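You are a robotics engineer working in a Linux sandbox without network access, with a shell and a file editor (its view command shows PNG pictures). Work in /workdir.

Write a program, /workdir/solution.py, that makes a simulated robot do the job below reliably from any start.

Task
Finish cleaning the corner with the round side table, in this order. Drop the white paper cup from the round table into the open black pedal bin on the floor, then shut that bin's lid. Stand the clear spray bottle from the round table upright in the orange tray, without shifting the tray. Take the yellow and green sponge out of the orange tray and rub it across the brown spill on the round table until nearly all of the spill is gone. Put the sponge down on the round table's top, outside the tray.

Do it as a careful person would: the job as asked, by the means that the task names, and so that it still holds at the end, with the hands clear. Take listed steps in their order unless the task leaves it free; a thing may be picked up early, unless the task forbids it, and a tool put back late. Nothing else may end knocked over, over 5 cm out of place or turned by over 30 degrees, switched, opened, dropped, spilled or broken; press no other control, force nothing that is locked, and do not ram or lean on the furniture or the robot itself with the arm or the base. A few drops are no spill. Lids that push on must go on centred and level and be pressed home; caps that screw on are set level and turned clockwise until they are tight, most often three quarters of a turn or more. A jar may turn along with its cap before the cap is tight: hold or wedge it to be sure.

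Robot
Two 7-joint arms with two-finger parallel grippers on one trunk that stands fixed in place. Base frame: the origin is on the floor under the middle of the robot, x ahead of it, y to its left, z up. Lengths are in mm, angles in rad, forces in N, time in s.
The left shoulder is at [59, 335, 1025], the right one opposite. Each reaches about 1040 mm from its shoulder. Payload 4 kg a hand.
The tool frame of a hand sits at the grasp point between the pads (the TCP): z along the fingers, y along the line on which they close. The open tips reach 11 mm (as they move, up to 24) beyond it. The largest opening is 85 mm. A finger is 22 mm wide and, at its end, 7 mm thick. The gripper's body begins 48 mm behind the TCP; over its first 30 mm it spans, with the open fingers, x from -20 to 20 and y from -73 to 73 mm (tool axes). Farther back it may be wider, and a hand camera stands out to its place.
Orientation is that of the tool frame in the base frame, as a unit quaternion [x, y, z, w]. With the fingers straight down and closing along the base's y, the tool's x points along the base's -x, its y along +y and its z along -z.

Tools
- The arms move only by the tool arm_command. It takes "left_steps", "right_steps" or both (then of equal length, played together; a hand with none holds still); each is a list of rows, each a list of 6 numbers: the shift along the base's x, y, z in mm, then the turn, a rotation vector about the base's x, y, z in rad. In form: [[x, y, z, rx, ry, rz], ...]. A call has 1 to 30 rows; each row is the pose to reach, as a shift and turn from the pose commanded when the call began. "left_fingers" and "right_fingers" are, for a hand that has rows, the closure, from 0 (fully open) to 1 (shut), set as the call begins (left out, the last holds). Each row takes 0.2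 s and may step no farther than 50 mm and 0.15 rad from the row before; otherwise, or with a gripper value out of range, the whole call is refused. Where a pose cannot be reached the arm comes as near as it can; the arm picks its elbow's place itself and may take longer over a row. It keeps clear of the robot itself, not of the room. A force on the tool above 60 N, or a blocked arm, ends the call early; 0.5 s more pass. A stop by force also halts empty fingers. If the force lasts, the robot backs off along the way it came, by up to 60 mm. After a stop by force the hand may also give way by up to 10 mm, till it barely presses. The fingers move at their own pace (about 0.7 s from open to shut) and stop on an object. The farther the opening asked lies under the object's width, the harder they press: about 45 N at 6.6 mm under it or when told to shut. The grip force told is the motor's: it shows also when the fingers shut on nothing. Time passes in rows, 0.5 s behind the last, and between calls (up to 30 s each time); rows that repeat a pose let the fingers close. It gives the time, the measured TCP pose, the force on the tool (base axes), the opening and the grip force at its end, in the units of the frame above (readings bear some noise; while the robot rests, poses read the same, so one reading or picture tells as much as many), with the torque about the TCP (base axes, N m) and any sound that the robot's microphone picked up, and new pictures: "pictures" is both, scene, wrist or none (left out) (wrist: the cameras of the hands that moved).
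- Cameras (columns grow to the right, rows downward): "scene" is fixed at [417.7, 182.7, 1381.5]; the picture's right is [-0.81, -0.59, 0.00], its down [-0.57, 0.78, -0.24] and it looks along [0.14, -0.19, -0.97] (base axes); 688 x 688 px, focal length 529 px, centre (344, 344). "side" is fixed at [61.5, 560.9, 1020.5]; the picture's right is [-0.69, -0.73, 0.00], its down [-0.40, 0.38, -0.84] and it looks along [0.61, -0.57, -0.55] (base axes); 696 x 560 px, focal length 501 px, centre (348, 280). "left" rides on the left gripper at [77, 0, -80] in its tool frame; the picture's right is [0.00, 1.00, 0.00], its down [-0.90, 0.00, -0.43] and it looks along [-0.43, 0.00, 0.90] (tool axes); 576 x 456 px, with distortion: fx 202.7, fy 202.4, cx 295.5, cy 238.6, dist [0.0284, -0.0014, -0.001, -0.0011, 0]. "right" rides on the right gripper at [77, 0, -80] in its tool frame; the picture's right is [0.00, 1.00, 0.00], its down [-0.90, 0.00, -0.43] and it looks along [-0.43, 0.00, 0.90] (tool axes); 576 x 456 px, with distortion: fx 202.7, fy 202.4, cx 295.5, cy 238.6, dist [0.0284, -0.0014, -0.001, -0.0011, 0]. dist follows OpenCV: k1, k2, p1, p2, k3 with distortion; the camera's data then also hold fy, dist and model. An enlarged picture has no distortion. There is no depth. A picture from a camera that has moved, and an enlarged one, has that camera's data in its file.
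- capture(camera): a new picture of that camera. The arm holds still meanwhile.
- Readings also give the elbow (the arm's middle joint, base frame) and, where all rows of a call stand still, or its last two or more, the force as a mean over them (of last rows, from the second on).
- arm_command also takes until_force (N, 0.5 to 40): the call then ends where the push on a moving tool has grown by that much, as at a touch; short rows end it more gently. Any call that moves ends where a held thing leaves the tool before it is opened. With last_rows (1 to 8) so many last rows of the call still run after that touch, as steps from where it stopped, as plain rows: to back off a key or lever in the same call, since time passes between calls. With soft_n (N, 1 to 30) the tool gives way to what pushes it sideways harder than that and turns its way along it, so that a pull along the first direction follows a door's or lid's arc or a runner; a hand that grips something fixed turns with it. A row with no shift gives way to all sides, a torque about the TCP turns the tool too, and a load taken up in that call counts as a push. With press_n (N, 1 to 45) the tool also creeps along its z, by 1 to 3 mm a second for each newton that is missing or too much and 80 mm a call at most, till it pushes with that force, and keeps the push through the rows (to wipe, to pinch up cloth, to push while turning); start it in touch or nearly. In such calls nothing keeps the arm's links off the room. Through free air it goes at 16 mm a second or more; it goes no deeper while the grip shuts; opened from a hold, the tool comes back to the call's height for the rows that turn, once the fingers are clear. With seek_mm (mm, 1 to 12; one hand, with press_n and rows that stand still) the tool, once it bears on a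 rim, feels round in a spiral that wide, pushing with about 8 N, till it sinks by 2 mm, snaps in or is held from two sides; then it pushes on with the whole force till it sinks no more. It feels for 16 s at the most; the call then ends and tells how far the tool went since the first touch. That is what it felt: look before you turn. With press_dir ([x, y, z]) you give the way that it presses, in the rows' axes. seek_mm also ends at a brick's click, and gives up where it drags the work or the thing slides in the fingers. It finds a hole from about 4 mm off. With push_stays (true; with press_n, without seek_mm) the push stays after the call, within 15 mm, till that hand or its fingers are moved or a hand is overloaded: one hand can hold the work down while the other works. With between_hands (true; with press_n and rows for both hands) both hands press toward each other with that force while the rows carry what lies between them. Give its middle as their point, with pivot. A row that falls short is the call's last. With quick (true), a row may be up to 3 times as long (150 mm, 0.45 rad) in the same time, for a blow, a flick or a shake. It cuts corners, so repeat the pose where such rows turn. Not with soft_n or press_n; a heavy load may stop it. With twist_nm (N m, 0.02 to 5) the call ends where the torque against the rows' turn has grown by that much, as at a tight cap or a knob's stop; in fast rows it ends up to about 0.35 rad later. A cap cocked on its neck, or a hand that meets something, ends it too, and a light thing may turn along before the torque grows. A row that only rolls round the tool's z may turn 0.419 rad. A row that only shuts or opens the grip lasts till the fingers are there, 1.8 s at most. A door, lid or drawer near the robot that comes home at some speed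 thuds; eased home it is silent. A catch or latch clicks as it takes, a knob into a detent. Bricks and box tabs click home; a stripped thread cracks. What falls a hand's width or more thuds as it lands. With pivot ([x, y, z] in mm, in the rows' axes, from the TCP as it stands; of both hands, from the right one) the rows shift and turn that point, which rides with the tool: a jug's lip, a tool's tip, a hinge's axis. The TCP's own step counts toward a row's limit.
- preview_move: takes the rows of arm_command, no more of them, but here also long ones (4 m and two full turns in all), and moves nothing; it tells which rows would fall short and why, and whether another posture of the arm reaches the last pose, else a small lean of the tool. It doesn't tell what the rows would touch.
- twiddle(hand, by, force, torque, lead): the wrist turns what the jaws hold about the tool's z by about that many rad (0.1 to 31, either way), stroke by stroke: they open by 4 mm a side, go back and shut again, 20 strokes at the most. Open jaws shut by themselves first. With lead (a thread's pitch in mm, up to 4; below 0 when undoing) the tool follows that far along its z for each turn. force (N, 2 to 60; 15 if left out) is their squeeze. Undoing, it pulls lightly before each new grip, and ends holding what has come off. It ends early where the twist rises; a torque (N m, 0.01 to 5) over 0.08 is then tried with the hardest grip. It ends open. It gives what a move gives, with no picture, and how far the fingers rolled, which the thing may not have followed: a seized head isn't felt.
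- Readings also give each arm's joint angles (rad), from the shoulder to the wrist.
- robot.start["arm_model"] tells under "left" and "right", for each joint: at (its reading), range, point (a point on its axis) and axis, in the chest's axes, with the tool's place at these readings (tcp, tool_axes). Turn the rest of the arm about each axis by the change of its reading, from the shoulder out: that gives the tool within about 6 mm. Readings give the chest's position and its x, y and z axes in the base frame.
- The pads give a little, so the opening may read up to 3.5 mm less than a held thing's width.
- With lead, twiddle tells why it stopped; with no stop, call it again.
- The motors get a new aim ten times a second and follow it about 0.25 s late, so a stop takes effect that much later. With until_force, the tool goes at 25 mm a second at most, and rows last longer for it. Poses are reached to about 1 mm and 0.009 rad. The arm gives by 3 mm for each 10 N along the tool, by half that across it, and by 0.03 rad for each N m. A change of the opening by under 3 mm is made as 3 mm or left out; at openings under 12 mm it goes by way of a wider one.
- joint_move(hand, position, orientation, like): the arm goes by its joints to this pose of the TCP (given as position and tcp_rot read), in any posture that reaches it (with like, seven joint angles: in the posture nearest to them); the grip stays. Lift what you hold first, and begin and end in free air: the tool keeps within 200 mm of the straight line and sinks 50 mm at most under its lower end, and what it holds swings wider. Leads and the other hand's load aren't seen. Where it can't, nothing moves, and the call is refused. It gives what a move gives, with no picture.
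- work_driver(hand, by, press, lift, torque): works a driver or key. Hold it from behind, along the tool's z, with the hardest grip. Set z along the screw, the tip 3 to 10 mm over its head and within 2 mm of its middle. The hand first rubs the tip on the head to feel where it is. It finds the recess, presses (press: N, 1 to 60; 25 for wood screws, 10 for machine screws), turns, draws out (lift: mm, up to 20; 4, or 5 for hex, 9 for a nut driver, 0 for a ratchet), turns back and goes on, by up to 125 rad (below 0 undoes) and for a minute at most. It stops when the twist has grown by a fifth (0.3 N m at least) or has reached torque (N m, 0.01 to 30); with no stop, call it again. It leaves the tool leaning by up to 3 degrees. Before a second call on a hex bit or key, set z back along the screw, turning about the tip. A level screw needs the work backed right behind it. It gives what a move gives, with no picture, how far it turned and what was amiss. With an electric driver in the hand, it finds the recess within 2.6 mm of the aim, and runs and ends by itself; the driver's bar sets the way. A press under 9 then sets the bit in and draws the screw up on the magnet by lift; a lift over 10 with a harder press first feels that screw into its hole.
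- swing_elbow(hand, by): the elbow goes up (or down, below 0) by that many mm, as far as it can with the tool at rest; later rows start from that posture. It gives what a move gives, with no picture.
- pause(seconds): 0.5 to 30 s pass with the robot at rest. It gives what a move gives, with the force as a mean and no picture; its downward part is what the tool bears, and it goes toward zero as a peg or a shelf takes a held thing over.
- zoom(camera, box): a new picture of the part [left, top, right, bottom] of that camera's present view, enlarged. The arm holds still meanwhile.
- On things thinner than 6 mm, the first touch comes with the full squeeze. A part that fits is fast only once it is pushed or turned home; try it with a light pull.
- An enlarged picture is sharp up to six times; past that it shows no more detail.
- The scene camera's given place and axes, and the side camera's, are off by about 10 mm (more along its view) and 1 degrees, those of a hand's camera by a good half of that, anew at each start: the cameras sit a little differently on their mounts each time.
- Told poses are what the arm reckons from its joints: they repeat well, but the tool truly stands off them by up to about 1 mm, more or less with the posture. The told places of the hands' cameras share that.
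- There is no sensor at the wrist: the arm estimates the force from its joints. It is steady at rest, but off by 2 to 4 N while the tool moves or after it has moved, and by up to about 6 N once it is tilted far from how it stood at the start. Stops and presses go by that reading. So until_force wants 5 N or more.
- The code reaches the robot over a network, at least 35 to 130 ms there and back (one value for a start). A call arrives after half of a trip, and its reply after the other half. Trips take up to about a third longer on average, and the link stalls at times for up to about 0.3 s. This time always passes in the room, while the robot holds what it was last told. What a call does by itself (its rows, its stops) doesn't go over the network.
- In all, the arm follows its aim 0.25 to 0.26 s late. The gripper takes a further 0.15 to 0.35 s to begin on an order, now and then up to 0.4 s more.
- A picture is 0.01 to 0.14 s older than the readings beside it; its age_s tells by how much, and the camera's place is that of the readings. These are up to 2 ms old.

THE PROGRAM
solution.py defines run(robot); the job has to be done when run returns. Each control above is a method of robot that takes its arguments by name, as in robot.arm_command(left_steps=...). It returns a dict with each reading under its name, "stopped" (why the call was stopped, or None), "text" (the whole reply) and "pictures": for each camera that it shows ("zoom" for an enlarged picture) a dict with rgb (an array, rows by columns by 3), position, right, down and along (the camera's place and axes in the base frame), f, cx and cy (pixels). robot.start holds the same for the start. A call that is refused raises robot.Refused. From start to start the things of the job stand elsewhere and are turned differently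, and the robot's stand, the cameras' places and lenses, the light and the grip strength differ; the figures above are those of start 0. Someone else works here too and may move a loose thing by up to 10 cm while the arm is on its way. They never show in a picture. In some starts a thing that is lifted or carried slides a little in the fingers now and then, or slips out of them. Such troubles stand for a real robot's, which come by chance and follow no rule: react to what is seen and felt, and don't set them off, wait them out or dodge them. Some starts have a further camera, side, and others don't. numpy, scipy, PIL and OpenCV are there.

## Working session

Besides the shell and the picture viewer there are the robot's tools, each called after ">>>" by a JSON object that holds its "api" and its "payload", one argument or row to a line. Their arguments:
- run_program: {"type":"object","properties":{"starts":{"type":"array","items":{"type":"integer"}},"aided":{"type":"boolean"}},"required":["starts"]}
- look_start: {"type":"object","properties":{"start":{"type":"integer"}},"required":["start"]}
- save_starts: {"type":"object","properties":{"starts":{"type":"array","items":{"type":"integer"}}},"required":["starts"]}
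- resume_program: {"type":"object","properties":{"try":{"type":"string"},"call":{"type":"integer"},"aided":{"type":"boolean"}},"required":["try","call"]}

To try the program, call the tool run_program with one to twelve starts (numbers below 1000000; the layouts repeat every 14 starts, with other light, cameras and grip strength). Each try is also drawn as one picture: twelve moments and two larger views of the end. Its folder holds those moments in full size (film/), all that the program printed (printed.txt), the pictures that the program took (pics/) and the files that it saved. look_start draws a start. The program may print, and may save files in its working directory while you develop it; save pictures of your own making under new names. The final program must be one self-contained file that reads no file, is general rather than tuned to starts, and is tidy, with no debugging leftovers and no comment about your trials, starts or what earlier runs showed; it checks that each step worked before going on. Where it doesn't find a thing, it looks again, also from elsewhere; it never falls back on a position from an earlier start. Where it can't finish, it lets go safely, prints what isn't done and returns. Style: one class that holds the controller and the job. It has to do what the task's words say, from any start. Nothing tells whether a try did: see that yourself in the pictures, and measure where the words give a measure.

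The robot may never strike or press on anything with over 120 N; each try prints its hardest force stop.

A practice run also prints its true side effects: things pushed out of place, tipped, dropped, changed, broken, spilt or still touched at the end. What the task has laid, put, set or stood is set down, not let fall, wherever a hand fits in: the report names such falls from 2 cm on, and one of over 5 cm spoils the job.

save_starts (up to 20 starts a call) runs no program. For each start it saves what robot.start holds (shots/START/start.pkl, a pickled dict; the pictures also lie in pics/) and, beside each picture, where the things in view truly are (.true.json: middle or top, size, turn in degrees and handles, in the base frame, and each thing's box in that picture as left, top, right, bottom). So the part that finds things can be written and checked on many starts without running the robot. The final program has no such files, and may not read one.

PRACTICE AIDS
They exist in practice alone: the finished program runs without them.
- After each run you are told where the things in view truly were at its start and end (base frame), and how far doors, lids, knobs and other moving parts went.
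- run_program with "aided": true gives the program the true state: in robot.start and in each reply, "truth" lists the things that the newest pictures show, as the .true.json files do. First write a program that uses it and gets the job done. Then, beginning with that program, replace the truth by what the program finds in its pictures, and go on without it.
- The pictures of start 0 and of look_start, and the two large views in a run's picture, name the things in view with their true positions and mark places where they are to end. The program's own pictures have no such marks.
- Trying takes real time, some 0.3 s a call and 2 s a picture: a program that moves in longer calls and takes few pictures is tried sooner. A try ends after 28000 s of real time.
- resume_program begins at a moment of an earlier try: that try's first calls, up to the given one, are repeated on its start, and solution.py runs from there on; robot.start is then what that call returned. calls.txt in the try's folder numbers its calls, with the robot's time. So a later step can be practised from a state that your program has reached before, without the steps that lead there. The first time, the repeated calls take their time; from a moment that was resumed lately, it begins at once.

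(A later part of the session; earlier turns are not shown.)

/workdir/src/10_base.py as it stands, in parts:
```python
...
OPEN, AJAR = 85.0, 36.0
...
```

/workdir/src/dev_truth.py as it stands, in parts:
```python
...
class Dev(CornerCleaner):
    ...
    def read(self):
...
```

```bash
cd /workdir && cat src/40_job.py src/50_run.py
```

```text
    # ------------------------------------------------------------ the cup

    def cup_grasps(self, hand):
        """Pinches of the cup's wall with one finger inside, as the cup would crumple if squeezed across."""
        rim = self.cup[0] + CUP_HEIGHT * UP
        radial = self.radial(hand, rim)
        grasps, costs = [], []
        for az, tilt, side in itertools.product(radial + np.arange(-70, 71, 10), range(5, 71, 5), (-90, 90)):
            rise = np.interp(tilt, [20, 55], [0, 7])        # slanting pads must not span too much of the round wall
            point = rim + (CUP_RADIUS - 2.5) * heading(az + side) - (4 + rise / 2) * heading(az) + rise * UP
            grasps.append((point, hand_axes(az, tilt)))
            costs.append(((az - radial) / 120) ** 2 + ((tilt - 20) / 50) ** 2 + side / 900)
        return self.rated(hand, grasps, costs, {"cup": None, "table": 12}, backed, AJAR)

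    def fallen_cup_grasps(self, hand):
        """Grasps close to the bottom, where the cup is stiff."""
        return self.rated(hand, *self.grasps_across(hand, self.cup, [12]), {"cup": None, "table": 6}, backed)

    def drop_pose(self, hand):
        mouth = self.bin[0]
        options = list(itertools.product((-20, 0, 20), range(15, 66, 5), (60, 85, 115)))
        turned = [hand_axes(self.radial(hand, mouth) + az, tilt) for az, tilt, _ in options]
        poses = [(mouth + height * UP - axes @ self.load_centre(hand), axes) for axes, (*_, height) in zip(turned, options)]
        costs = [(az / 60) ** 2 + ((tilt - 25) / 20) ** 2 + height / 100 for az, tilt, height in options]
        return poses[int(np.argmin(costs + self.crowding(hand, poses, hand_spheres(OPEN))))]

    def bring_over_bin(self, hand):
        for _ in range(3):
            mouth = self.bin[0]
            if not self.carry(hand, self.drop_pose(hand)):
                return False
            self.find_bin(hand)
            if np.linalg.norm(self.bin[0] - mouth) < 25:
                return True
        return False

    def drop_cup(self, find, plan, opening, squeeze):
        """Take the cup to the bin; True if it is seen in there afterwards."""
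        hand = min(self.arms, key=lambda h: plan(h)[1].min() + 0.5 * (h == "left"))
        if self.close_in(hand, find, plan, backed, opening):
            spheres, self.cup = rod_spheres(*self.cup, [(22, 24), (42, 31)]), None
            if self.pick_up(hand, [squeeze], spheres) and self.bring_over_bin(hand):
                self.let_go(hand, backed)
        self.withdraw(hand, backed)
        return not self.find_cup() and self.cup_in_bin()

    def bin_the_cup(self):
        if self.seek(self.find_cup):
            return self.drop_cup(self.find_cup, self.cup_grasps, AJAR, 3)
        self.cup = None
        if self.seek(self.cup_in_bin, self.bin[0]):
            return True
        return self.find_fallen_cup() and self.drop_cup(self.find_fallen_cup, self.fallen_cup_grasps, OPEN, 43)

    # ------------------------------------------------------------ the lid

    def lid_pose(self, angle, depth):
        """The open fingers on either side of the lid's free edge, reaching over it by depth."""
        hinge, along, normal = self.lid_frame(angle)
        az = self.bin[1]
        lean = np.interp(angle, [10, 98], [62, 18])
        axes = turn(heading(az + 90), -lean) @ hand_axes(az - 90, 0)
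        return hinge + LID_LENGTH * along + 7 * normal + (depth - finger_tip(60)) * axes[:, 2], axes

    def ease_lid_down(self, hand):
        self.grip(hand, 60)
        for _ in range(3):
            aim = self.lid_pose(self.bin[2], -50)
            if not self.travel(hand, aim):
                return
            self.find_bin(hand)
            if pose_gap(aim, self.lid_pose(self.bin[2], -50))[0] < 25:
                break
        angle = self.bin[2]
        if not self.follow(hand, [self.lid_pose(angle, -25), self.lid_pose(angle, 32)], 12.0, until_force=10):
            self.back_off(hand, backed, 60)
        elif self.follow(hand, [self.lid_pose(a, 32) for a in np.arange(angle, 11, -4.0)], 25.0):
            self.follow(hand, [self.lid_pose(12, -25)], 6.0)
            self.bin = (*self.bin[:2], 0.0)
        else:
            self.back_off(hand, backed, 60)

    def press_lid_home(self, hand):
        """Feel with the shut fingers whether the lid lies on the bin, and press it if it doesn't."""
        hinge, along, _ = self.lid_frame(0)
        above = (hinge + 200 * along + (70 + finger_tip(0)) * UP, hand_axes(self.radial(hand, hinge), 10))
        self.grip(hand, 0)
        if not self.travel(hand, above):
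            return False
        for force in (6, 15, 30):
            touched = self.lower(hand, self.pose(hand)[0][2] - finger_tip(0) - hinge[2] - 15, force)
            height = self.pose(hand)[0][2] - finger_tip(0) - hinge[2]
            if not touched or height < LID_THICKNESS + 5:
                break
        self.follow(hand, [above], 20.0)
        return touched and height < LID_THICKNESS + 5

    def shut_the_lid(self):
        hand = "left"
        self.find_bin()
        if self.bin[2] > 30:
            self.ease_lid_down(hand)
        shut = self.bin[2] <= 30 and self.press_lid_home(hand)
        self.rest(hand)
        self.grip(hand, OPEN)
        self.find_bin()
        return shut

    # ------------------------------------------------------------ the bottle

    @staticmethod
    def level_retreat(pose, distance):
        """Back from an upright thing, rising and steepening so that the wrist stays off the trunk."""
        az = bearing(pose[1][:, 2])
        return pose[0] + distance * (0.35 * UP - heading(az)), turn(heading(az + 90), 0.14 * distance) @ pose[1]

    def bottle_grasps(self, hand):
        foot, axis = self.bottle
        radial = self.radial(hand, foot)
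        options = list(itertools.product(radial + np.arange(-60, 61, 10), (64, 68, 72)))
        grasps = [backed((foot + 82 * axis, hand_axes(az, tilt)), 5) for az, tilt in options]
        costs = [((az - radial - 10) / 100) ** 2 + ((tilt - 67) / 10) ** 2 for az, tilt in options]
        return self.rated(hand, grasps, costs, {"bottle": 14, "trigger": 10, "table": 12}, self.level_retreat)

    def fallen_bottle_grasps(self, hand, bottle=None):
        grasps, costs = self.grasps_across(hand, bottle or self.bottle, [88] if bottle else [88, 102, 70, 50, 30])
        return self.rated(hand, grasps, costs, {"bottle": 6, "trigger": 6, "table": 6, "tray": 10}, backed, 62)

    def held_bottle(self, hand, pose):
        """The held bottle's foot and axis with the hand at a pose."""
        foot, head = pose[0] + self.load[hand][[0, -1], :3] @ pose[1].T
        return foot, (head - foot) / np.linalg.norm(head - foot)

    def bottle_poses(self, hand, feet, upright):
        """For each of the feet, several poses that stand or lay the held bottle there, and their costs."""
        axis = self.held_bottle(hand, self.pose(hand))[1]
        axes = Rotation.align_vectors(UP if upright else axis * [1, 1, 0], axis)[0].as_matrix() @ self.pose(hand)[1]
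        poses, costs = [], []
        for foot, az in itertools.product(feet, range(-45, 46, 15) if upright else range(-90, 91, 15)):
            turned = turn(UP, self.radial(hand, foot) + az - 90 - bearing(axes[:, 1])) @ axes
            poses.append((foot - turned @ self.load[hand][0, :3], turned))
            costs.append((az / 120) ** 2)
        return poses, costs + self.crowding(hand, poses, self.load[hand], {"table": None})

    def feet_in_tray(self):
        """Places for the bottle in the tray, with costs that keep it off the hands' way to the sponge."""
        centre, yaw = self.tray
        feet = centre + grid(range(-72, 73, 12), range(-48, 49, 12), [TRAY_FLOOR]) @ turn(UP, yaw).T
        if self.sponge is None:
            return feet, np.zeros(len(feet))
        approach = self.sponge[0] - np.arange(0, 200, 10)[:, None] * heading(bearing(self.sponge[0]) - 15)
        return feet, (np.maximum(160 - KDTree(approach[:, :2]).query(feet[:, :2])[0], 0) / 50) ** 2

    def bottle_place(self, hand):
        """The pose that stands the held bottle in the tray, with room for the hand to leave."""
        feet, foot_costs = self.feet_in_tray()
        poses, costs = self.bottle_poses(hand, feet, True)
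        costs += np.repeat(foot_costs, len(poses) // len(feet))
        for distance in (0, 40, 90):
            leaving = [self.level_retreat(pose, distance) for pose in poses]
            costs += self.crowding(hand, leaving, hand_spheres(OPEN), {"table": 12, "tray": 15}) / 2
        return poses[int(np.argmin(costs))] if np.isfinite(costs.min()) else None

    def set_bottle_down(self, hand):
        """Bring the bottle over its place, make sure that the tray has stayed, and lower it till it stands."""
        for _ in range(4):
            place, tray = self.bottle_place(hand), self.tray
            if place is None or not self.carry(hand, shifted(place, 38 * UP)):
                return False
            if not (self.find_tray(hand) or self.find_tray()):
                self.carry(hand, shifted(self.level_retreat(place, 200), 80 * UP))
                self.find_tray()
            elif np.linalg.norm(self.tray[0] - tray[0]) < 10:
                if not (self.lower(hand, 53) and self.still_holds(hand)):
                    return False
                if self.pose(hand)[0][2] < place[0][2] + 18:
                    return True
                self.follow(hand, [shifted(self.pose(hand), 25 * UP)], 12.0)        # it slid far and may hang askew
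                self.find_held_bottle(hand)
        return False

    def lay_bottle_down(self, hand):
        """Lay the held bottle where the hand can take it anew in a way that lets it be stood up."""
        poses, costs = self.bottle_poses(hand, self.support(spots(self.table, TABLE_RADIUS - 45, 26)) + BOTTLE_RADIUS * UP, False)
        costs += self.crowding(hand, poses, hand_spheres(OPEN), {"table": None, "tray": 10})
        for k in np.flatnonzero(np.isfinite(costs)):
            foot, axis = self.held_bottle(hand, poses[k])
            on_table = np.linalg.norm(foot + BOTTLE_HEIGHT * axis - self.table) < TABLE_RADIUS - 30
            costs[k] += min(self.fallen_bottle_grasps(hand, (foot, axis))[1].min(), 5) if on_table else np.inf
        if np.isfinite(costs.min()) and self.carry(hand, shifted(poses[int(np.argmin(costs))], 20 * UP)):
            self.lower(hand, 28)
            self.bottle = self.held_bottle(hand, self.pose(hand))
            self.let_go(hand, backed)

    def move_bottle(self, find, plan, retreat, opening):
        """Take the bottle to the tray; True if it is seen upright in there afterwards."""
        hand, stands = "right", False
        if self.close_in(hand, find, plan, retreat, opening):
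            spheres, upright, self.bottle = bottle_spheres(*self.bottle), self.bottle[1] is UP, None
            if self.pick_up(hand, [36], spheres) and self.set_bottle_down(hand):
                self.bottle = (self.held_bottle(hand, self.pose(hand))[0], UP)
                self.let_go(hand, self.level_retreat)
                stands = self.find_bottle(hand) and self.in_tray(self.bottle[0])
            elif self.load[hand] is not None and not upright:
                self.lay_bottle_down(hand)
        self.withdraw(hand, retreat)
        return stands

    def stand_the_bottle(self):
        if self.seek(self.find_bottle):
            return self.in_tray(self.bottle[0]) or self.move_bottle(self.find_bottle, self.bottle_grasps, self.level_retreat, OPEN)
        return self.find_fallen_bottle() and self.move_bottle(self.find_fallen_bottle, self.fallen_bottle_grasps, backed, 62)

    # ------------------------------------------------------------ the sponge

    @staticmethod
    def steep_retreat(pose, distance):
        return shifted(pose, distance * (0.6 * UP - 0.45 * pose[1][:, 2]))

    @staticmethod
    def sponge_pose(centre, az, tilt):
        """The grasp across the sponge's width, with the tips a little over its underside."""
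        t = np.radians(tilt)
        height = finger_tip(44) * np.cos(t) + 11 * np.sin(t) + 10 - SPONGE_HALF[2]
        return centre + height * UP - 8 * np.sin(t) * heading(az), hand_axes(az, tilt)

    def sponge_grasps(self, hand, sponge=None):
        """Grasps on the sponge, also askew or off its middle; on a given sponge, only square ones."""
        centre, yaw = sponge or self.sponge
        radial = self.radial(hand, centre)
        off = wrap(yaw - radial, 180)
        liberties = ([0], [0], [0]) if sponge else ((0, -12, 12, -24, 24), (0, -20), (0, -7, 7))
        grasps, costs = [], []
        for tilt, skew, along, across in itertools.product(range(10, 51, 5), *liberties):
            if abs(skew) / 3 + abs(across) < 12:
                az = radial + off + skew
                grasps.append(self.sponge_pose(centre + turn(UP, radial + off) @ [along, across, 0], az, tilt))
                costs.append(((tilt - 30) / 40) ** 2 + (off / 120) ** 2 + abs(skew) / 16 + (abs(along) + 2 * abs(across)) / 30)
        return self.rated(hand, grasps, costs, {"sponge": None, "table": 8, "tray": 10}, self.steep_retreat)

    def take_sponge(self, hand):
        if not self.close_in(hand, self.find_sponge, self.sponge_grasps, self.steep_retreat):
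            return False
        (position, axes), centre = self.pose(hand), self.sponge[0]
        between_pads = centre - ((centre - position) @ axes[:, 1]) * axes[:, 1]
        self.sponge = None
        return self.pick_up(hand, [53, 42], sponge_spheres(between_pads, bearing(axes[:, 2])))

    def sponge_pose_at(self, hand, foot, az):
        """The pose that puts the held sponge flat on foot with its length along az."""
        axes = self.taken_at[hand][1]
        axes = turn(UP, az - bearing(axes[:, 2])) @ axes
        return foot + SPONGE_HALF[2] * UP - axes @ self.load_centre(hand), axes

    def set_sponge_down(self, hand, near, in_tray):
        """Lay the held sponge close to a point, where the right hand can take it, and see it lie."""
        options = []
        for dx, dy, az in itertools.product(range(-90, 91, 15), range(-90, 91, 15), range(-40, 41, 10)):
            foot = np.array([near[0] + dx, near[1] + dy, self.table[2] + TRAY_FLOOR * in_tray])
            if self.in_tray(foot) == in_tray and np.linalg.norm(foot - self.table) < TABLE_RADIUS - 60:
                options.append((foot, az))
        poses = [self.sponge_pose_at(hand, *option) for option in options]
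        costs = np.array([(np.linalg.norm((foot - near)[:2]) / 200) ** 2 for foot, _ in options])
        costs += self.crowding(hand, poses, self.load[hand], {"table": None, "tray": 15})
        costs += self.crowding(hand, poses, hand_spheres(OPEN), {"table": None, "tray": 10})
        for k in np.flatnonzero(costs < costs.min() + 1):
            laid = (options[k][0] + SPONGE_HALF[2] * UP, options[k][1])
            costs[k] += min(self.sponge_grasps("right", laid)[1].min(), 5) - 5
        if np.isinf(costs.min()) or not self.carry(hand, shifted(poses[int(np.argmin(costs))], 12 * UP)):
            return False
        self.lower(hand, 18)
        self.let_go(hand, self.steep_retreat)
        return self.find_sponge(hand)

    def fetch_sponge(self):
        """Get the sponge into the right hand; the left one first turns it if it lies crosswise."""
        if self.load["right"] is not None:
            return True
        self.withdraw("right", self.steep_retreat)
        if not self.seek(self.find_sponge):
            return False
        if self.sponge_grasps("right")[1].min() > max(0.8, self.sponge_grasps("left")[1].min()):
            centre = self.sponge[0]
            turned = self.take_sponge("left") and self.set_sponge_down("left", centre, self.in_tray(centre))
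            self.withdraw("left", self.steep_retreat)
            if not turned:
                return False
        return self.take_sponge("right")

    def strokes(self, hand, spill):
        """Sideways strokes, as (first pose, last pose), that together cover the spill's points."""
        if not len(spill):
            return []
        lanes = []
        middle = spill.mean(axis=0)
        radial = self.radial(hand, middle)
        spheres = hand_spheres(self.opening(hand))
        for az in radial + np.arange(-45, 46, 7.5):
            along, across = heading(az), heading(az + 90)
            a, b = (spill - middle) @ along, (spill - middle) @ across
            stops = np.arange(b.min() - 24, b.max() + 30, 6.0)
            origin = self.sponge_pose_at(hand, middle, az)
            for offset in np.arange(a.min() - 24, a.max() + 30, 6.0):
                shifts = offset * along + stops[:, None] * across
                poses = [shifted(origin, shift) for shift in shifts]
                free = np.linalg.norm((middle + shifts - self.table)[:, :2], axis=1) < TABLE_RADIUS - 30
                free &= self.strain(hand, origin[0] + shifts, origin[1]) < 1
                for body, room in ((self.load[hand], 8), (spheres, 14)):
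                    for name, gap in self.clearances(poses, body).items():
                        free &= (gap > room) | (name == "table")
                free = np.flatnonzero(free)
                run = max(np.split(free, np.flatnonzero(np.diff(free) > 1) + 1), key=len)
                if len(run) > 3:
                    covered = (abs(a - offset) < 34) & (b > stops[run[0]] - 18) & (b < stops[run[-1]] + 18)
                    worth = covered * (1 - abs(a - offset) / 300 - abs(az - radial) / 400)
                    lanes.append((worth, b, stops[run], [poses[k] for k in run]))
        strokes, left = [], np.ones(len(spill), bool)
        while lanes and len(strokes) < 4:
            worth, b, stops, poses = max(lanes, key=lambda lane: lane[0] @ left)
            gained = left & (worth > 0)
            if gained.sum() <= 0.01 * len(spill):
                break
            first, last = (int(np.argmin(abs(stops - end))) for end in (b[gained].min() - 24, b[gained].max() + 24))
            strokes.append((poses[first], poses[last]))
            left &= ~gained
        return strokes

    def rub(self, hand, first, last):
        """Press the sponge on the table and draw it along a stroke and back."""
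        if not self.carry(hand, shifted(first, 12 * UP)):
            return False
        self.lower(hand, 18)
        start = self.pose(hand)
        rows = rows_from(start, sample_path([start, shifted(start, last[0] - first[0]), start], 15.0))
        self.command(hand, rows[:30], press_n=8, press_dir=[0, 0, -1])
        self.follow(hand, [shifted(self.pose(hand), 16 * UP)], 12.0)
        return self.still_holds(hand)

    def wipe_the_spill(self):
        hand = "right"
        if self.load[hand] is None and not self.seek(self.find_spill):
            return False
        if not self.fetch_sponge():
            return False
        middle = self.spill.mean(axis=0)
        az = self.radial(hand, middle)
        for _ in range(3):
            if not all(self.rub(hand, *stroke) for stroke in self.strokes(hand, self.remains)):
                return False
            if not self.carry(hand, (middle - 175 * heading(az) + 130 * UP, hand_axes(az, 30))):
                return False
            self.find_spill(hand)
            if len(self.remains) < 0.02 * len(self.spill):
                return True
        return len(self.remains) < 0.06 * len(self.spill)

    def put_the_sponge_down(self):
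        hand = "right"
        if self.load[hand] is None and not (self.seek(self.find_sponge) and self.sponge_on_table()):
            self.fetch_sponge()
        if self.load[hand] is not None:
            self.set_sponge_down(hand, self.table if self.spill is None else self.spill.mean(axis=0), False)
        self.withdraw(hand, self.steep_retreat)
        return self.seek(self.find_sponge) and self.sponge_on_table()

    def sponge_on_table(self):
        centre = self.sponge[0]
        return (oblong_gap(centre, *self.tray, TRAY_HALF) > 25
                and np.linalg.norm(centre - self.table) < TABLE_RADIUS - 20)

    def in_tray(self, point):
        return bool(oblong_gap(point, *self.tray, TRAY_HALF) < -15)

    # ------------------------------------------------------------ the whole job

    def succeeds(self, step, *arguments):
        """Try a step a few times; a call that the robot refuses only ends that try."""
        for _ in range(5):
            try:
                if step(*arguments):
                    return True
            except self.robot.Refused as refusal:
                print("Refused:", refusal)
        return False

    def work(self):
        steps = {"dropping the cup into the bin": self.bin_the_cup,
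                 "shutting the bin's lid": self.shut_the_lid,
                 "standing the bottle in the tray": self.stand_the_bottle,
                 "wiping up the spill": self.wipe_the_spill,
                 "putting the sponge down on the table": self.put_the_sponge_down}
        undone = list(steps)
        if all([self.succeeds(self.wake, hand) for hand in self.arms]) and self.succeeds(self.survey):
            for name, step in steps.items():
                if self.succeeds(step):
                    undone.remove(name)
                elif step != self.wipe_the_spill:       # the sponge is put down even if some of the spill stays
                    break
        for hand in self.arms:
            self.succeeds(self.withdraw, hand, self.steep_retreat)
        print("Not done: " + "; ".join(undone) if undone else "The corner is clean.")


def run(robot):
    CornerCleaner(robot).work()
```

```bash
cd /workdir && for f in src/dev_log.py src/dev_slip.py src/dev_resume.py src/exp_held.py src/exp_cup.py build.sh lg.sh an.py; do echo "#### $f"; cat $f; done
```

```text
#### src/dev_log.py


def log(*a):
    with open('dev.txt','a') as f: print(*a,file=f)
class Dev(CornerCleaner):
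    T={}
    def command(self, hand, rows, **options):
        ok=super().command(hand, rows, **options); o=self.state
        extra=[l[:110] for l in o['text'].split('\n') if l and not l.startswith(('left_','right_','chest','clock','left joints','right joints'))]
        import inspect
        who=[f.function for f in inspect.stack(0)[1:8] if f.function not in('follow','work','run','succeeds','<genexpr>','<listcomp>','st')][:3]
        log(hand[0],o['clock'],len(rows),'/'.join(who),np.round(o[hand+'_position']).astype(int),np.round(o[hand+'_joint angles'],2).tolist(),'F',o[hand+'_wrist_force'],'w',o[hand+'_grip_width'],o[hand+'_grasp_force'],extra or '')
        return ok
    def travel(self,hand,goal,step=35.):
        ok=super().travel(hand,goal,step)
        if not ok: log('TRAVEL FAILED',hand,goal[0].round(),self.state['stopped'])
        return ok
    def succeeds(self,step,*a):
        def st():
            r=step(*a)
            if not a or not r: log('STEP',step.__name__,r)
            return r
        return super().succeeds(st)
    def picture(self,hand,around):
        import json,inspect
        p=super().picture(hand,around)
        with open('log.jsonl','a') as f: f.write(json.dumps({'cam':hand or 'scene','who':[f.function for f in inspect.stack(0)[2:6]],'T':{},'mounts':{k:v.tolist() for k,v in self.mounts.items()},'state':{k:v for k,v in self.state.items() if k.startswith(('left_','right_'))},'load':{h:None if v is None else v.tolist() for h,v in self.load.items()}})+'\n')
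        return p
def _wrap(name,attr):
    def f(self,hand=None):
        r=getattr(CornerCleaner,name)(self,hand); v=getattr(self,attr)
        if attr=='remains': v=None if v is None else (len(v),len(self.spill))
        log('  ',name,hand,bool(r),None if v is None else [np.round(x,1).tolist() for x in v]); return r
    f.__name__=name; setattr(Dev,name,f)
for n,a in (('find_cup','cup'),('find_bottle','bottle'),('find_sponge','sponge'),('find_bin','bin'),('find_tray','tray'),('find_table','table'),('find_spill','remains'),('cup_in_bin','bin')): _wrap(n,a)

def run(robot):
    c=Dev(robot); c.work()
#### src/dev_slip.py

class Slippy(Dev):
    """practice only: lets one held thing slip out once, part of the way through a carry"""
    def __init__(self,robot):
        super().__init__(robot)
        self.rng=np.random.default_rng(int(abs(sum(robot.start['left_position']))*10)+SEED)
        self.victim=self.rng.choice(VICTIMS); self.part=self.rng.uniform(0.1,0.85); self.asked={}
    def grip(self,hand,opening):
        self.asked[hand]=opening; super().grip(hand,opening)
    def command(self,hand,rows,**o):
        import inspect
        who=[f.function for f in inspect.stack(0)[1:10]]
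        if self.victim in who and 'carry' in who and self.load[hand] is not None and len(rows)>3:
            part=self.part*(0.3 if self.victim=='bring_over_bin' else 1)
            log('INJECT',self.victim,round(self.part,2)); self.victim=None
            super().command(hand,rows[:max(1,int(part*len(rows)))],**o)
            w=self.asked[hand]
            super().command(hand,[[0.]*6],**{hand+'_fingers':float(1-(72 if w>41 else 50)/OPEN)})
            super().command(hand,[[0.]*6],**{hand+'_fingers':float(1-w/OPEN)})
            self.robot.capture(camera=hand); self.robot.capture(camera='scene')
            return False
        return super().command(hand,rows,**o)
SEED=0; VICTIMS=['set_bottle_down','set_bottle_down','set_bottle_down','rub','set_sponge_down','bring_over_bin']
def run(robot):
    Slippy(robot).work()
#### src/dev_resume.py

def restored(robot, run, cls, picture):
    """practice only: a controller with what the given try knew at one of its pictures"""
    import pickle, json, re, glob, os
    start = run.split('start')[1]
    first = pickle.load(open(f'/workdir/shots/{start}/start.pkl', 'rb'))
    now = robot.start
    class R:
        start = first
        Refused = robot.Refused
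        def __getattr__(self, n): return getattr(robot, n)
    c = cls(R()); c.state = robot.pause(seconds=0.5)
    L = [json.loads(l) for l in open(f'/workdir/runs/{run}/log.jsonl')]
    P = [int(os.path.basename(f)[:3]) for f in sorted(glob.glob(f'/workdir/runs/{run}/pics/*.png')) if '/000_' not in f]
    l = L[P.index(picture)]
    c.mounts = {k: np.array(v) for k, v in l['mounts'].items()}
    c.load = {h: None if v is None else np.array(v) for h, v in l['load'].items()}
    return c
#### src/exp_held.py

def run(robot):
    c=restored(robot,'022_start140',Dev,120)
    c.table=np.array([815.,-160,521]); c.tray=(np.array([800.1,-35,521]),-56.8); c.bin=(np.array([537.8,224.9,312]),47.5,0.)
    away=heading(-45); c.desk=(np.r_[c.table[:2],760]+46*away,away)
    for up in (0,30):
        c.follow('right',[shifted(c.pose('right'),up*UP+0.01)])
        c.look('right'); c.look(None,c.table)
        for pose in c.lookouts('left',c.table):
            if c.travel('left',pose): c.look('left')
        c.rest('left')
#### src/exp_cup.py

def run(robot):
    c=Dev(robot); h='right'; c.wake(h)
    for t in robot.start['truth']: c.T[t['name'] if not(t['name']=='round side table' and 'top' in t) else 'spot']=t
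    c.table=np.array(c.T['spot']['top'])+[138,53,0]; c.desk=(c.table+47*heading(-45)+239*UP,heading(-45)); c.read()
    for depth,tilt,ws in ((20,32,[62]),(20,32,[60]),(20,32,[58]),(12,32,[58]),(30,60,[54]),(30,60,[51]),(20,32,[64,60,56])):
        if c.cup is None: break
        foot=c.cup[0]; g=(foot+(70-depth)*UP,hand_axes(20,tilt))
        c.travel(h,backed(g,70)); c.follow(h,[g],14.)
        out=[]
        def rd():
            o=c.state; out.append('%.0f/%.1f%s'%(o[h+'_grip_width'],o[h+'_grasp_force'],'!' if o['stopped'] else ''))
        for w in ws: c.grip(h,w); rd()
        for k,d in enumerate(([0,0,0],[0,0,12],[15,0,0],[-15,0,0],[0,15,0],[0,-15,0],[15,0,0],[-15,0,0],[0,0,0])):
            c.state=robot.arm_command(right_steps=[[*d,0,0,0]]); rd()
        c.peek(h); t=c.T['used paper cup']; rel=np.round(np.array(t['centre'])-c.pose(h)[0]-(foot+35*UP-g[0])).astype(int)
        c.follow(h,[shifted(g,max(0,-rel[2])*UP*(rel[2]>-10))],14.); c.grip(h,85); c.follow(h,[backed(g,70)]); c.peek(h); c.read()
        print(depth,tilt,ws,' '.join(out),'slid',rel,'tilt',t['tilt'])
#### build.sh
#!/bin/bash
# ./build.sh [last file: default src/50_run.py]
cd /workdir; cat src/10_base.py src/15_see.py src/20_match.py src/22_things.py src/30_arm.py src/35_find.py src/40_job.py "${1:-src/50_run.py}" > solution.py; python3 -m py_compile solution.py
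#### lg.sh
#!/bin/bash
# lg.sh run [from-pattern] [n]: short log
sed -E 's/ \[[-0-9., ]{30,}\] F/ F/' runs/$1/dev.txt | awk -v p="${2:-.}" 'f||$0~p{f=1;print}' | head -${3:-80} | cut -c1-210
#### an.py
"""anomalies of the runs with a prefix + sheet of spill before/after and end"""
import sys,glob,re,json,numpy as np
from data import frames
from geo import loadpic
import tdet
ims=[]
for d in sorted(glob.glob(f'runs/{sys.argv[1]}_start*')):
    run=d.split('/')[1]; out=[]; last={}
    for l in open(d+'/dev.txt'):
        w=l.split()
        if l.startswith('STEP') and 'True' not in l: out.append('FAIL:'+w[1])
        elif l.startswith('TRAVEL') and 'held thing' not in l: out.append('travel:'+w[2]+(' force' if 'force' in l else ''))
        elif l.startswith('   '):
            if w[2]!='True': out.append('miss:'+w[0]+'/'+w[1])
            elif w[0]=='find_spill': out.append('spill'+''.join(w[3:]))
            elif w[0] in('find_cup','find_bottle','find_sponge','find_tray','find_bin'):
                p=np.array([float(x) for x in re.findall(r'-?\d+\.\d',l)[:2]])
                if w[0] in last and np.linalg.norm(p-last[w[0]])>12: out.append(f'MOVED:{w[0][5:]} {np.linalg.norm(p-last[w[0]]):.0f}')
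                last[w[0]]=p
        elif l[0] in 'lr':
            if 'grip/let_go' in l: last={k:v for k,v in last.items() if k in('find_tray','find_bin')}
            if 'held thing left' in l: out.append(f'slip@{w[1]}(w{re.search(r" w ([0-9.]+ [0-9.]+)",l).group(1)})')
            elif 'stopped' in l and not w[3].startswith('lower'): out.append(f'stop@{w[1]}:{w[3]}')
            if 'heard' in l and 'let_go/bin_the_cup' not in l and 'ease_lid' not in l: out.append(f'heard@{w[1]}:{w[3]}')
            if re.search('fall short|fell short|could not',l): out.append(f'short@{w[1]}:{w[3]}')
            F=np.array(eval(re.search(r' F (\[.*?\])',l).group(1)))
            if np.linalg.norm(F)>14: out.append(f'F{np.linalg.norm(F):.0f}@{w[1]}:{w[3].split("/")[0]}')
    print(run[4:],'; '.join(out))
    try:
        F=frames(run); L=[l for l in F if l['who'][0]=='find_spill']
        for l in (L[0],L[-1],F[-1]): ims.append(loadpic(l['file'])['rgb'][:456 if l['cam']!='scene' else None])
    except Exception as e: print('  no sheet',e)
tdet.sheet(ims,9 if len(ims)>12 else 6,210 if len(ims)>12 else 310)
```

```bash
cd /workdir && cat t19.py | head -40; echo; cat t16.py | head -40; echo; cat sim.py; sed -i "s/('find_spill','remains'),/('find_spill','remains'),('find_fallen_cup','cup'),('find_fallen_bottle','bottle'),/" src/dev_log.py && ./build.sh src/dev_log.py && echo built
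```

```text
from t16 import *
go([(st,None,None,['bin_the_cup','shut_the_lid','stand_the_bottle','wipe_the_spill','put_the_sponge_down']) for st in range(14)])

from sim import *
import sys
from multiprocessing import Pool
def one(a):
    st,name,d,steps=a; c=Sim(st)
    if name and not legal(c,name,d[0]*U+d[1]*V): return None
    c=Sim(st,{name:d[0]*U+d[1]*V} if name else {}); t=time.time(); pos=c.room(getattr(c,name or 'cup')[0]); res=''
    if steps[0]!='bin_the_cup': c.robot.T['used paper cup']['centre']=[500,200,50]; c.cup=None; c.robot.T['floor bin lid']['now']=0.; c.place_bin(None)
    for s in steps:
        n=0
        while n<3 and not getattr(c,s)(): n+=1
        res+=str(n) if n<3 else 'X'
        if n==3: break
    from collections import Counter
    return st,name,pos,res,c.room(c.bottle[0]) if c.bottle else None,dict(Counter(c.log)),round(time.time()-t)
def go(cases,quiet=False):
    n=0
    with Pool(2) as P:
        for r in P.imap(one,cases):
            if r:
                n+=1
                if not quiet or r[5] or r[3].strip('0'): print(*r,flush=True)
    print(n,'cases')
if __name__=='__main__':
    go([(2,'cup',(a,b),['bin_the_cup']) for a in range(-60,101,30) for b in range(-90,91,30) if np.hypot(a,b)<=100])

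"""offline: the real planner on a kinematic stand-in, with true places; things can be displaced"""
import sys,os,time,numpy as np
from data import code
from mock import Mock
G=code('10_base.py','15_see.py','20_match.py','22_things.py','30_arm.py','35_find.py','40_job.py'); globals().update(G)
U=heading(-45.); V=heading(45.)
NAMES={'cup':'used paper cup','bottle':'spray bottle','sponge':'sponge'}
class Sim(CornerCleaner):
    def __init__(s,start,moves={}):
        super().__init__(Mock(start,{NAMES[k]:v for k,v in moves.items()})); s.log=[]; s.wiped=0
        for h in s.arms: s.take_rest_posture(h)
        s.survey()
    def survey(s):
        T=s.robot.T; s.table=np.array(T['spot']['top'])+[138,53,0]; s.desk=(s.table+46*U+239*UP,U)
        t=T['orange tray']; s.tray=(np.array(t['top'])-3*UP,t['yaw']); s.place_bin(None)
        s.cup,s.bottle,s.sponge=s.cup_in(None),s.bottle_in(None),s.sponge_in(None); return True
    def look(s,*a): return None
    def place_tray(s,v): return True
    def place_bin(s,v): T=s.robot.T; s.bin=(np.r_[T['inner pail']['centre'][:2],312.],48.,T['floor bin lid']['now']); return True
    def held(s,n): return any(v[0]==NAMES[n] for v in s.robot.held.values())
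    def cup_in(s,v):
        c=np.array(s.robot.T['used paper cup']['centre']); return None if s.held('cup') or c[2]<500 else (np.r_[c[:2],521.],UP)
    def bottle_in(s,v):
        c=np.array(s.robot.T['spray bottle']['centre']); return None if s.held('bottle') else (s.support(c[None,:2])[0],UP)
    def sponge_in(s,v):
        t=s.robot.T['sponge']; c=np.array(t['corners']); e=max((c[1]-c[0],c[2]-c[1]),key=lambda v:np.linalg.norm(v[:2]))
        return None if s.held('sponge') else (s.support(np.array(t['centre'])[None,:2])[0]+16*UP,wrap(bearing(e),180))
    def cup_in_bin(s,hand=None): return s.robot.T['used paper cup']['centre'][2]<500
    def find_spill(s,hand=None):
        o=np.array(s.robot.T['spot']['top'])
        if s.spill is None: s.spill=s.remains=np.array([o+a*U+b*V for a in range(-72,73,3) for b in range(-56,57,3) if (a/72)**2+(b/56)**2<1])
        return True
    def rub(s,hand,first,last):
        ok=super().rub(hand,first,last)
        if ok:
            c=s.load[hand][:,:3].mean(axis=0); az=bearing(first[1][:,2])
            s.remains=s.remains[np.min([oblong_gap(s.remains,p+a@c,az,SPONGE_HALF) for p,a in sample_path([first,last],5.)+[first]],axis=0)>-5]
        return ok
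    def travel(s,hand,goal,step=35.):
        ok=super().travel(hand,goal,step)
        if not ok:
            import inspect; s.log.append('travel:'+hand[0]+':'+inspect.stack(0)[1].function)
        return ok
    def command(s,hand,rows,**o):
        start=s.pose(hand); ok=super().command(hand,rows,**o)
        if s.state['stopped']=='fall short': s.log.append('short')
        if 'until_force' in o and rows[-1][2]<-5 and abs(rows[-1][0])<1 or 'press_n' in o or hand+'_fingers' in o: return ok
        poses=sample_path([start]+[(start[0]+r[:3],Rotation.from_rotvec(r[3:]).as_matrix()@start[1]) for r in np.array(rows)],6.)
        for n,g in s.clearances(poses,hand_spheres(s.opening(hand))).items():
            if g.min()<1 and n not in('lid','sponge','bin') and not(n=='cup' and s.opening(hand)<40 and 'until_force' in o): s.log.append(f'graze:{n}{g.min():.0f}')
        if s.load[hand] is not None:
            for n,g in s.clearances(poses,s.load[hand]).items():
                if g.min()<1 and n not in('table',): s.log.append(f'loadgraze:{n}{g.min():.0f}')
        return ok
    def room(s,p): return round((p-s.table)@U),round((p-s.table)@V)
def legal(c,name,d):
    """is the displaced thing on the table and clear of the others"""
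    t=getattr(c,name); p=t[0]+d
    if name=='sponge': S=sponge_spheres(p+(0 if c.in_tray(p) else -3)*UP,t[1])
    else: S=rod_spheres(p,UP,[(30,24),(55,33)] if name=='cup' else [(25,22),(50,22),(100,22),(150,36)])
    setattr(c,name,None); g=c.obstacles(S[:,:3]); setattr(c,name,t)
    return all((g[k]-S[:,3]).min()>3 for k in g if k!='table') and np.linalg.norm((p-c.table)[:2])<TABLE_RADIUS-35
def ascii_map(c,name,f,R=100,step=20):
    t=getattr(c,name)
    for a in range(R,-R-1,-step):
        row=''
        for b in range(R,-R-1,-step):
            d=a*U+b*V
            if np.hypot(a,b)>R+1: row+='    '; continue
            if not legal(c,name,d): row+='   .'; continue
            setattr(c,name,(t[0]+d,t[1])); v=f(); setattr(c,name,t); row+='   X' if np.isinf(v) else f'{min(v,9.9):4.1f}'
        print(f'{a+c.room(t[0])[0]:5d}',row)
built
```

```bash
cd /workdir && time python3 t19.py
```

```text
0 None (-195, -134) 00000 (-21, 115) {} 7
1 None (-178, -143) 00000 (-21, 115) {} 7
2 None (25, -132) 00000 (-21, 115) {} 7
3 None (-196, -120) 00000 (-21, 115) {} 7
4 None (-213, -112) 00000 (-21, 115) {} 7
5 None (-197, -129) 00000 (-21, 115) {} 7
6 None (-180, -128) 00000 (-21, 115) {} 7
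7 None (-190, -127) 00000 (-21, 115) {} 7
8 None (-192, -132) 00000 (-21, 115) {} 7
9 None (-173, -170) 00000 (-21, 115) {} 8
10 None (-173, -148) 00000 (-21, 115) {} 8
11 None (-197, -129) 00000 (-21, 115) {} 8
12 None (-195, -126) 00000 (-21, 115) {} 7
13 None (-213, -112) 00000 (-21, 115) {} 7
14 cases
real	0m51.654s
user	1m41.432s
sys	0m0.244s
```

```bash
cd /workdir && python3 - <<'E'
s=open('src/dev_slip.py').read()
s=s.replace("float(1-(72 if w>41 else 50)/OPEN)","float(1-(72 if w>41 else 50 if w>20 else 16)/OPEN)")
s=s.replace("VICTIMS=['set_bottle_down','set_bottle_down','set_bottle_down','rub','set_sponge_down','bring_over_bin']","VICTIMS=['set_bottle_down']")
open('src/dev_slip.py','w').write(s)
E
sed -i 's/for _ in range(5):\n            try/XX/' src/40_job.py; python3 - <<'E'
p='/workdir/src/40_job.py'; s=open(p).read()
s=s.replace("""        for _ in range(5):
            try:""","""        for _ in range(6):
            try:""")
open(p,'w').write(s)
E
cat src/dev_log.py src/dev_slip.py > src/dev_both.py && ./build.sh src/dev_both.py
```

```text
(no output)
```

>>> {"api": "run_program", "payload": {
  "starts": [100,101,102,103,104,105]
}}

```text
start 100: the program ran to its end; ended at 464 s after 276 calls; force stops 0; side effects: none; picture: runs/025_start100/film.png
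truly, at the start (base frame, mm): used paper cup middle [772.0, -243.0, 556.0], turned -127.0 degrees; inner pail middle [571.0, 260.0, 173.0], turned -42.0 degrees; floor bin lid middle [688.0, 390.0, 427.0], turned to 98.0 degrees (shut 0.0, open 98.0); spray bottle middle [707.0, -297.0, 593.0], turned -45.0 degrees; orange tray top [835.0, 0.0, 524.0], turned -57.0 degrees; sponge middle [802.0, 50.0, 540.0]; round side table top [710.0, -185.0, 521.0], turned -45.0 degrees; spray head middle [701.0, -291.0, 618.0], turned -45.0 degrees; clear spray bottle trigger middle [689.0, -278.0, 672.0], turned to -0.0 degrees (shut 0.0, open 20.0); plastic tray middle [835.0, 0.0, 543.0], turned -57.0 degrees
truly, at the end (base frame, mm): used paper cup middle [599.0, 289.0, 79.0], turned -86.0 degrees; inner pail middle [571.0, 260.0, 173.0], turned -42.0 degrees; floor bin lid middle [584.0, 275.0, 331.0], turned to -0.0 degrees (shut 0.0, open 98.0); spray bottle middle [852.0, -77.0, 596.0], turned 138.0 degrees; orange tray top [846.0, 11.0, 524.0], turned -52.0 degrees; sponge middle [715.0, -197.0, 537.0]; round side table top [710.0, -185.0, 521.0], turned -45.0 degrees
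truly, parts that move: floor bin lid turns from 0 (shut) to 98 (open) degrees: 98 at the start, -0 to 98 on the way, -0 at the end; clear spray bottle trigger turns from 0 (shut) to 20 (open) degrees: -0 at the start, -0 to -0 on the way, -0 at the end; floor bin pail handle turns from 0 (shut) to 180 (open) degrees: -0 at the start, -0 to -0 on the way, -0 at the end; floor bin pedal turns from 0 (shut) to 10 (open) degrees: -0 at the start, -0 to -0 on the way, -0 at the end
The corner is clean.

start 101: the program ran to its end; ended at 467 s after 265 calls; force stops 0; side effects: none; picture: runs/025_start101/film.png
truly, at the start (base frame, mm): used paper cup middle [625.0, -78.0, 556.0], turned -8.0 degrees; inner pail middle [571.0, 260.0, 173.0], turned -42.0 degrees; floor bin lid middle [688.0, 390.0, 427.0], turned to 98.0 degrees (shut 0.0, open 98.0); spray bottle middle [707.0, -297.0, 593.0], turned -45.0 degrees; orange tray top [835.0, 0.0, 524.0], turned -57.0 degrees; sponge middle [802.0, 50.0, 540.0]; round side table top [710.0, -185.0, 521.0], turned -45.0 degrees; clear spray bottle trigger middle [689.0, -278.0, 672.0], turned to -0.0 degrees (shut 0.0, open 20.0); spray head middle [701.0, -291.0, 618.0], turned -45.0 degrees
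truly, at the end (base frame, mm): used paper cup middle [619.0, 254.0, 88.0], turned 24.0 degrees; inner pail middle [571.0, 260.0, 173.0], turned -42.0 degrees; floor bin lid middle [585.0, 275.0, 331.0], turned to -0.0 degrees (shut 0.0, open 98.0); spray bottle middle [849.0, -75.0, 596.0], turned 78.0 degrees; orange tray top [835.0, -2.0, 524.0], turned -57.0 degrees; sponge middle [704.0, -173.0, 537.0]; round side table top [710.0, -185.0, 521.0], turned -45.0 degrees
truly, parts that move: floor bin lid turns from 0 (shut) to 98 (open) degrees: 98 at the start, -0 to 98 on the way, -0 at the end; clear spray bottle trigger turns from 0 (shut) to 20 (open) degrees: -0 at the start, -0 to -0 on the way, -0 at the end; floor bin pail handle turns from 0 (shut) to 180 (open) degrees: -0 at the start, -0 to -0 on the way, -0 at the end; floor bin pedal turns from 0 (shut) to 10 (open) degrees: -0 at the start, -0 to -0 on the way, -0 at the end
The corner is clean.

start 102: the program ran to its end; ended at 457 s after 270 calls; force stops 0; side effects: none; picture: runs/025_start102/film.png
truly, at the start (base frame, mm): used paper cup middle [653.0, -96.0, 556.0], turned -41.0 degrees; inner pail middle [607.0, 225.0, 173.0], turned -42.0 degrees; floor bin lid middle [723.0, 355.0, 427.0], turned to 98.0 degrees (shut 0.0, open 98.0); spray bottle middle [743.0, -332.0, 593.0], turned -45.0 degrees; orange tray top [870.0, -36.0, 524.0], turned -57.0 degrees; sponge middle [838.0, 15.0, 540.0]; round side table top [745.0, -220.0, 521.0], turned -45.0 degrees; clear spray bottle trigger middle [724.0, -313.0, 672.0], turned to -0.0 degrees (shut 0.0, open 20.0); spray head middle [737.0, -326.0, 618.0], turned -45.0 degrees; plastic tray middle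 [870.0, -36.0, 543.0], turned -57.0 degrees
truly, at the end (base frame, mm): used paper cup middle [631.0, 222.0, 88.0], turned -12.0 degrees; inner pail middle [607.0, 225.0, 173.0], turned -42.0 degrees; floor bin lid middle [620.0, 240.0, 331.0], turned to -0.0 degrees (shut 0.0, open 98.0); spray bottle middle [868.0, -121.0, 596.0], turned 15.0 degrees; orange tray top [871.0, -34.0, 524.0], turned -56.0 degrees; sponge middle [752.0, -210.0, 537.0]; round side table top [745.0, -220.0, 521.0], turned -45.0 degrees
truly, parts that move: floor bin lid turns from 0 (shut) to 98 (open) degrees: 98 at the start, -0 to 98 on the way, -0 at the end; clear spray bottle trigger turns from 0 (shut) to 20 (open) degrees: -0 at the start, -0 to -0 on the way, -0 at the end; floor bin pail handle turns from 0 (shut) to 180 (open) degrees: -0 at the start, -0 to -0 on the way, -0 at the end; floor bin pedal turns from 0 (shut) to 10 (open) degrees: -0 at the start, -0 to -0 on the way, -0 at the end
The corner is clean.

start 103: the program ran to its end; ended at 467 s after 267 calls; force stops 0; side effects: none; picture: runs/025_start103/film.png
truly, at the start (base frame, mm): used paper cup middle [547.0, -155.0, 556.0], turned -146.0 degrees; inner pail middle [501.0, 190.0, 173.0], turned -42.0 degrees; floor bin lid middle [617.0, 319.0, 427.0], turned to 98.0 degrees (shut 0.0, open 98.0); spray bottle middle [636.0, -368.0, 593.0], turned -45.0 degrees; orange tray top [764.0, -71.0, 524.0], turned -57.0 degrees; sponge middle [732.0, -21.0, 540.0]; round side table top [639.0, -256.0, 521.0], turned -45.0 degrees; spray head middle [630.0, -362.0, 618.0], turned -45.0 degrees; plastic tray middle [764.0, -71.0, 543.0], turned -57.0 degrees; round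 side table middle [777.0, -203.0, 261.0], turned -45.0 degrees
truly, at the end (base frame, mm): used paper cup middle [524.0, 182.0, 88.0], turned -123.0 degrees; inner pail middle [501.0, 189.0, 173.0], turned -42.0 degrees; floor bin lid middle [514.0, 204.0, 331.0], turned to -0.0 degrees (shut 0.0, open 98.0); spray bottle middle [763.0, -151.0, 596.0], turned -90.0 degrees; orange tray top [765.0, -62.0, 524.0], turned -57.0 degrees; sponge middle [644.0, -249.0, 537.0]; round side table top [639.0, -256.0, 521.0], turned -45.0 degrees
truly, parts that move: floor bin lid turns from 0 (shut) to 98 (open) degrees: 98 at the start, -0 to 98 on the way, -0 at the end; clear spray bottle trigger turns from 0 (shut) to 20 (open) degrees: -0 at the start, -0 to -0 on the way, -0 at the end; floor bin pail handle turns from 0 (shut) to 180 (open) degrees: -0 at the start, -0 to -0 on the way, -0 at the end; floor bin pedal turns from 0 (shut) to 10 (open) degrees: -0 at the start, -0 to -0 on the way, -0 at the end
The corner is clean.

start 104: the program ran to its end; ended at 478 s after 274 calls; force stops 0; side effects: none; picture: runs/025_start104/film.png
truly, at the start (base frame, mm): used paper cup middle [559.0, -95.0, 556.0], turned 17.0 degrees; inner pail middle [501.0, 260.0, 173.0], turned -42.0 degrees; floor bin lid middle [617.0, 390.0, 427.0], turned to 98.0 degrees (shut 0.0, open 98.0); spray bottle middle [637.0, -297.0, 593.0], turned -45.0 degrees; orange tray top [764.0, 0.0, 524.0], turned -57.0 degrees; sponge middle [732.0, 50.0, 540.0]; round side table top [639.0, -185.0, 521.0], turned -45.0 degrees; clear spray bottle trigger middle [618.0, -278.0, 672.0], turned to -0.0 degrees (shut 0.0, open 20.0); spray head middle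 [630.0, -291.0, 618.0], turned -45.0 degrees; plastic tray middle [764.0, 0.0, 543.0], turned -57.0 degrees
truly, at the end (base frame, mm): used paper cup middle [551.0, 247.0, 88.0], turned 42.0 degrees; inner pail middle [501.0, 260.0, 173.0], turned -42.0 degrees; floor bin lid middle [514.0, 275.0, 331.0], turned to -0.0 degrees (shut 0.0, open 98.0); spray bottle middle [791.0, -71.0, 596.0], turned 148.0 degrees; orange tray top [782.0, 15.0, 524.0], turned -49.0 degrees; sponge middle [651.0, -196.0, 537.0]; round side table top [639.0, -185.0, 521.0], turned -45.0 degrees
truly, parts that move: floor bin lid turns from 0 (shut) to 98 (open) degrees: 98 at the start, -0 to 98 on the way, -0 at the end; clear spray bottle trigger turns from 0 (shut) to 20 (open) degrees: -0 at the start, -0 to -0 on the way, -0 at the end; floor bin pail handle turns from 0 (shut) to 180 (open) degrees: -0 at the start, -0 to -0 on the way, -0 at the end; floor bin pedal turns from 0 (shut) to 10 (open) degrees: -0 at the start, -0 to -0 on the way, -0 at the end
The corner is clean.

start 105: the program ran to its end; ended at 314 s after 218 calls; force stops 0; side effects: none; picture: runs/025_start105/film.png
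truly, at the start (base frame, mm): used paper cup middle [589.0, -193.0, 556.0], turned 142.0 degrees; inner pail middle [536.0, 154.0, 173.0], turned -42.0 degrees; floor bin lid middle [653.0, 284.0, 427.0], turned to 98.0 degrees (shut 0.0, open 98.0); spray bottle middle [672.0, -403.0, 593.0], turned -45.0 degrees; orange tray top [800.0, -106.0, 524.0], turned -57.0 degrees; sponge middle [767.0, -56.0, 540.0]; round side table top [675.0, -291.0, 521.0], turned -45.0 degrees; clear spray bottle trigger middle [653.0, -384.0, 672.0], turned to -0.0 degrees (shut 0.0, open 20.0); spray head middle [666.0, -397.0, 618.0], turned -45.0 degrees; plastic tray middle [800.0, -106.0, 543.0], turned -57.0 degrees
truly, at the end (base frame, mm): used paper cup middle [583.0, 133.0, 88.0], turned 166.0 degrees; inner pail middle [536.0, 154.0, 173.0], turned -42.0 degrees; floor bin lid middle [549.0, 169.0, 331.0], turned to -0.0 degrees (shut 0.0, open 98.0); spray bottle middle [798.0, -191.0, 596.0], turned -34.0 degrees; orange tray top [800.0, -106.0, 524.0], turned -57.0 degrees; sponge middle [671.0, -283.0, 537.0]; round side table top [675.0, -291.0, 521.0], turned -45.0 degrees
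truly, parts that move: floor bin lid turns from 0 (shut) to 98 (open) degrees: 98 at the start, -0 to 98 on the way, -0 at the end; clear spray bottle trigger turns from 0 (shut) to 20 (open) degrees: -0 at the start, -0 to -0 on the way, -0 at the end; floor bin pail handle turns from 0 (shut) to 180 (open) degrees: -0 at the start, -0 to -0 on the way, -0 at the end; floor bin pedal turns from 0 (shut) to 10 (open) degrees: -0 at the start, -0 to -0 on the way, -0 at the end
The corner is clean.
```

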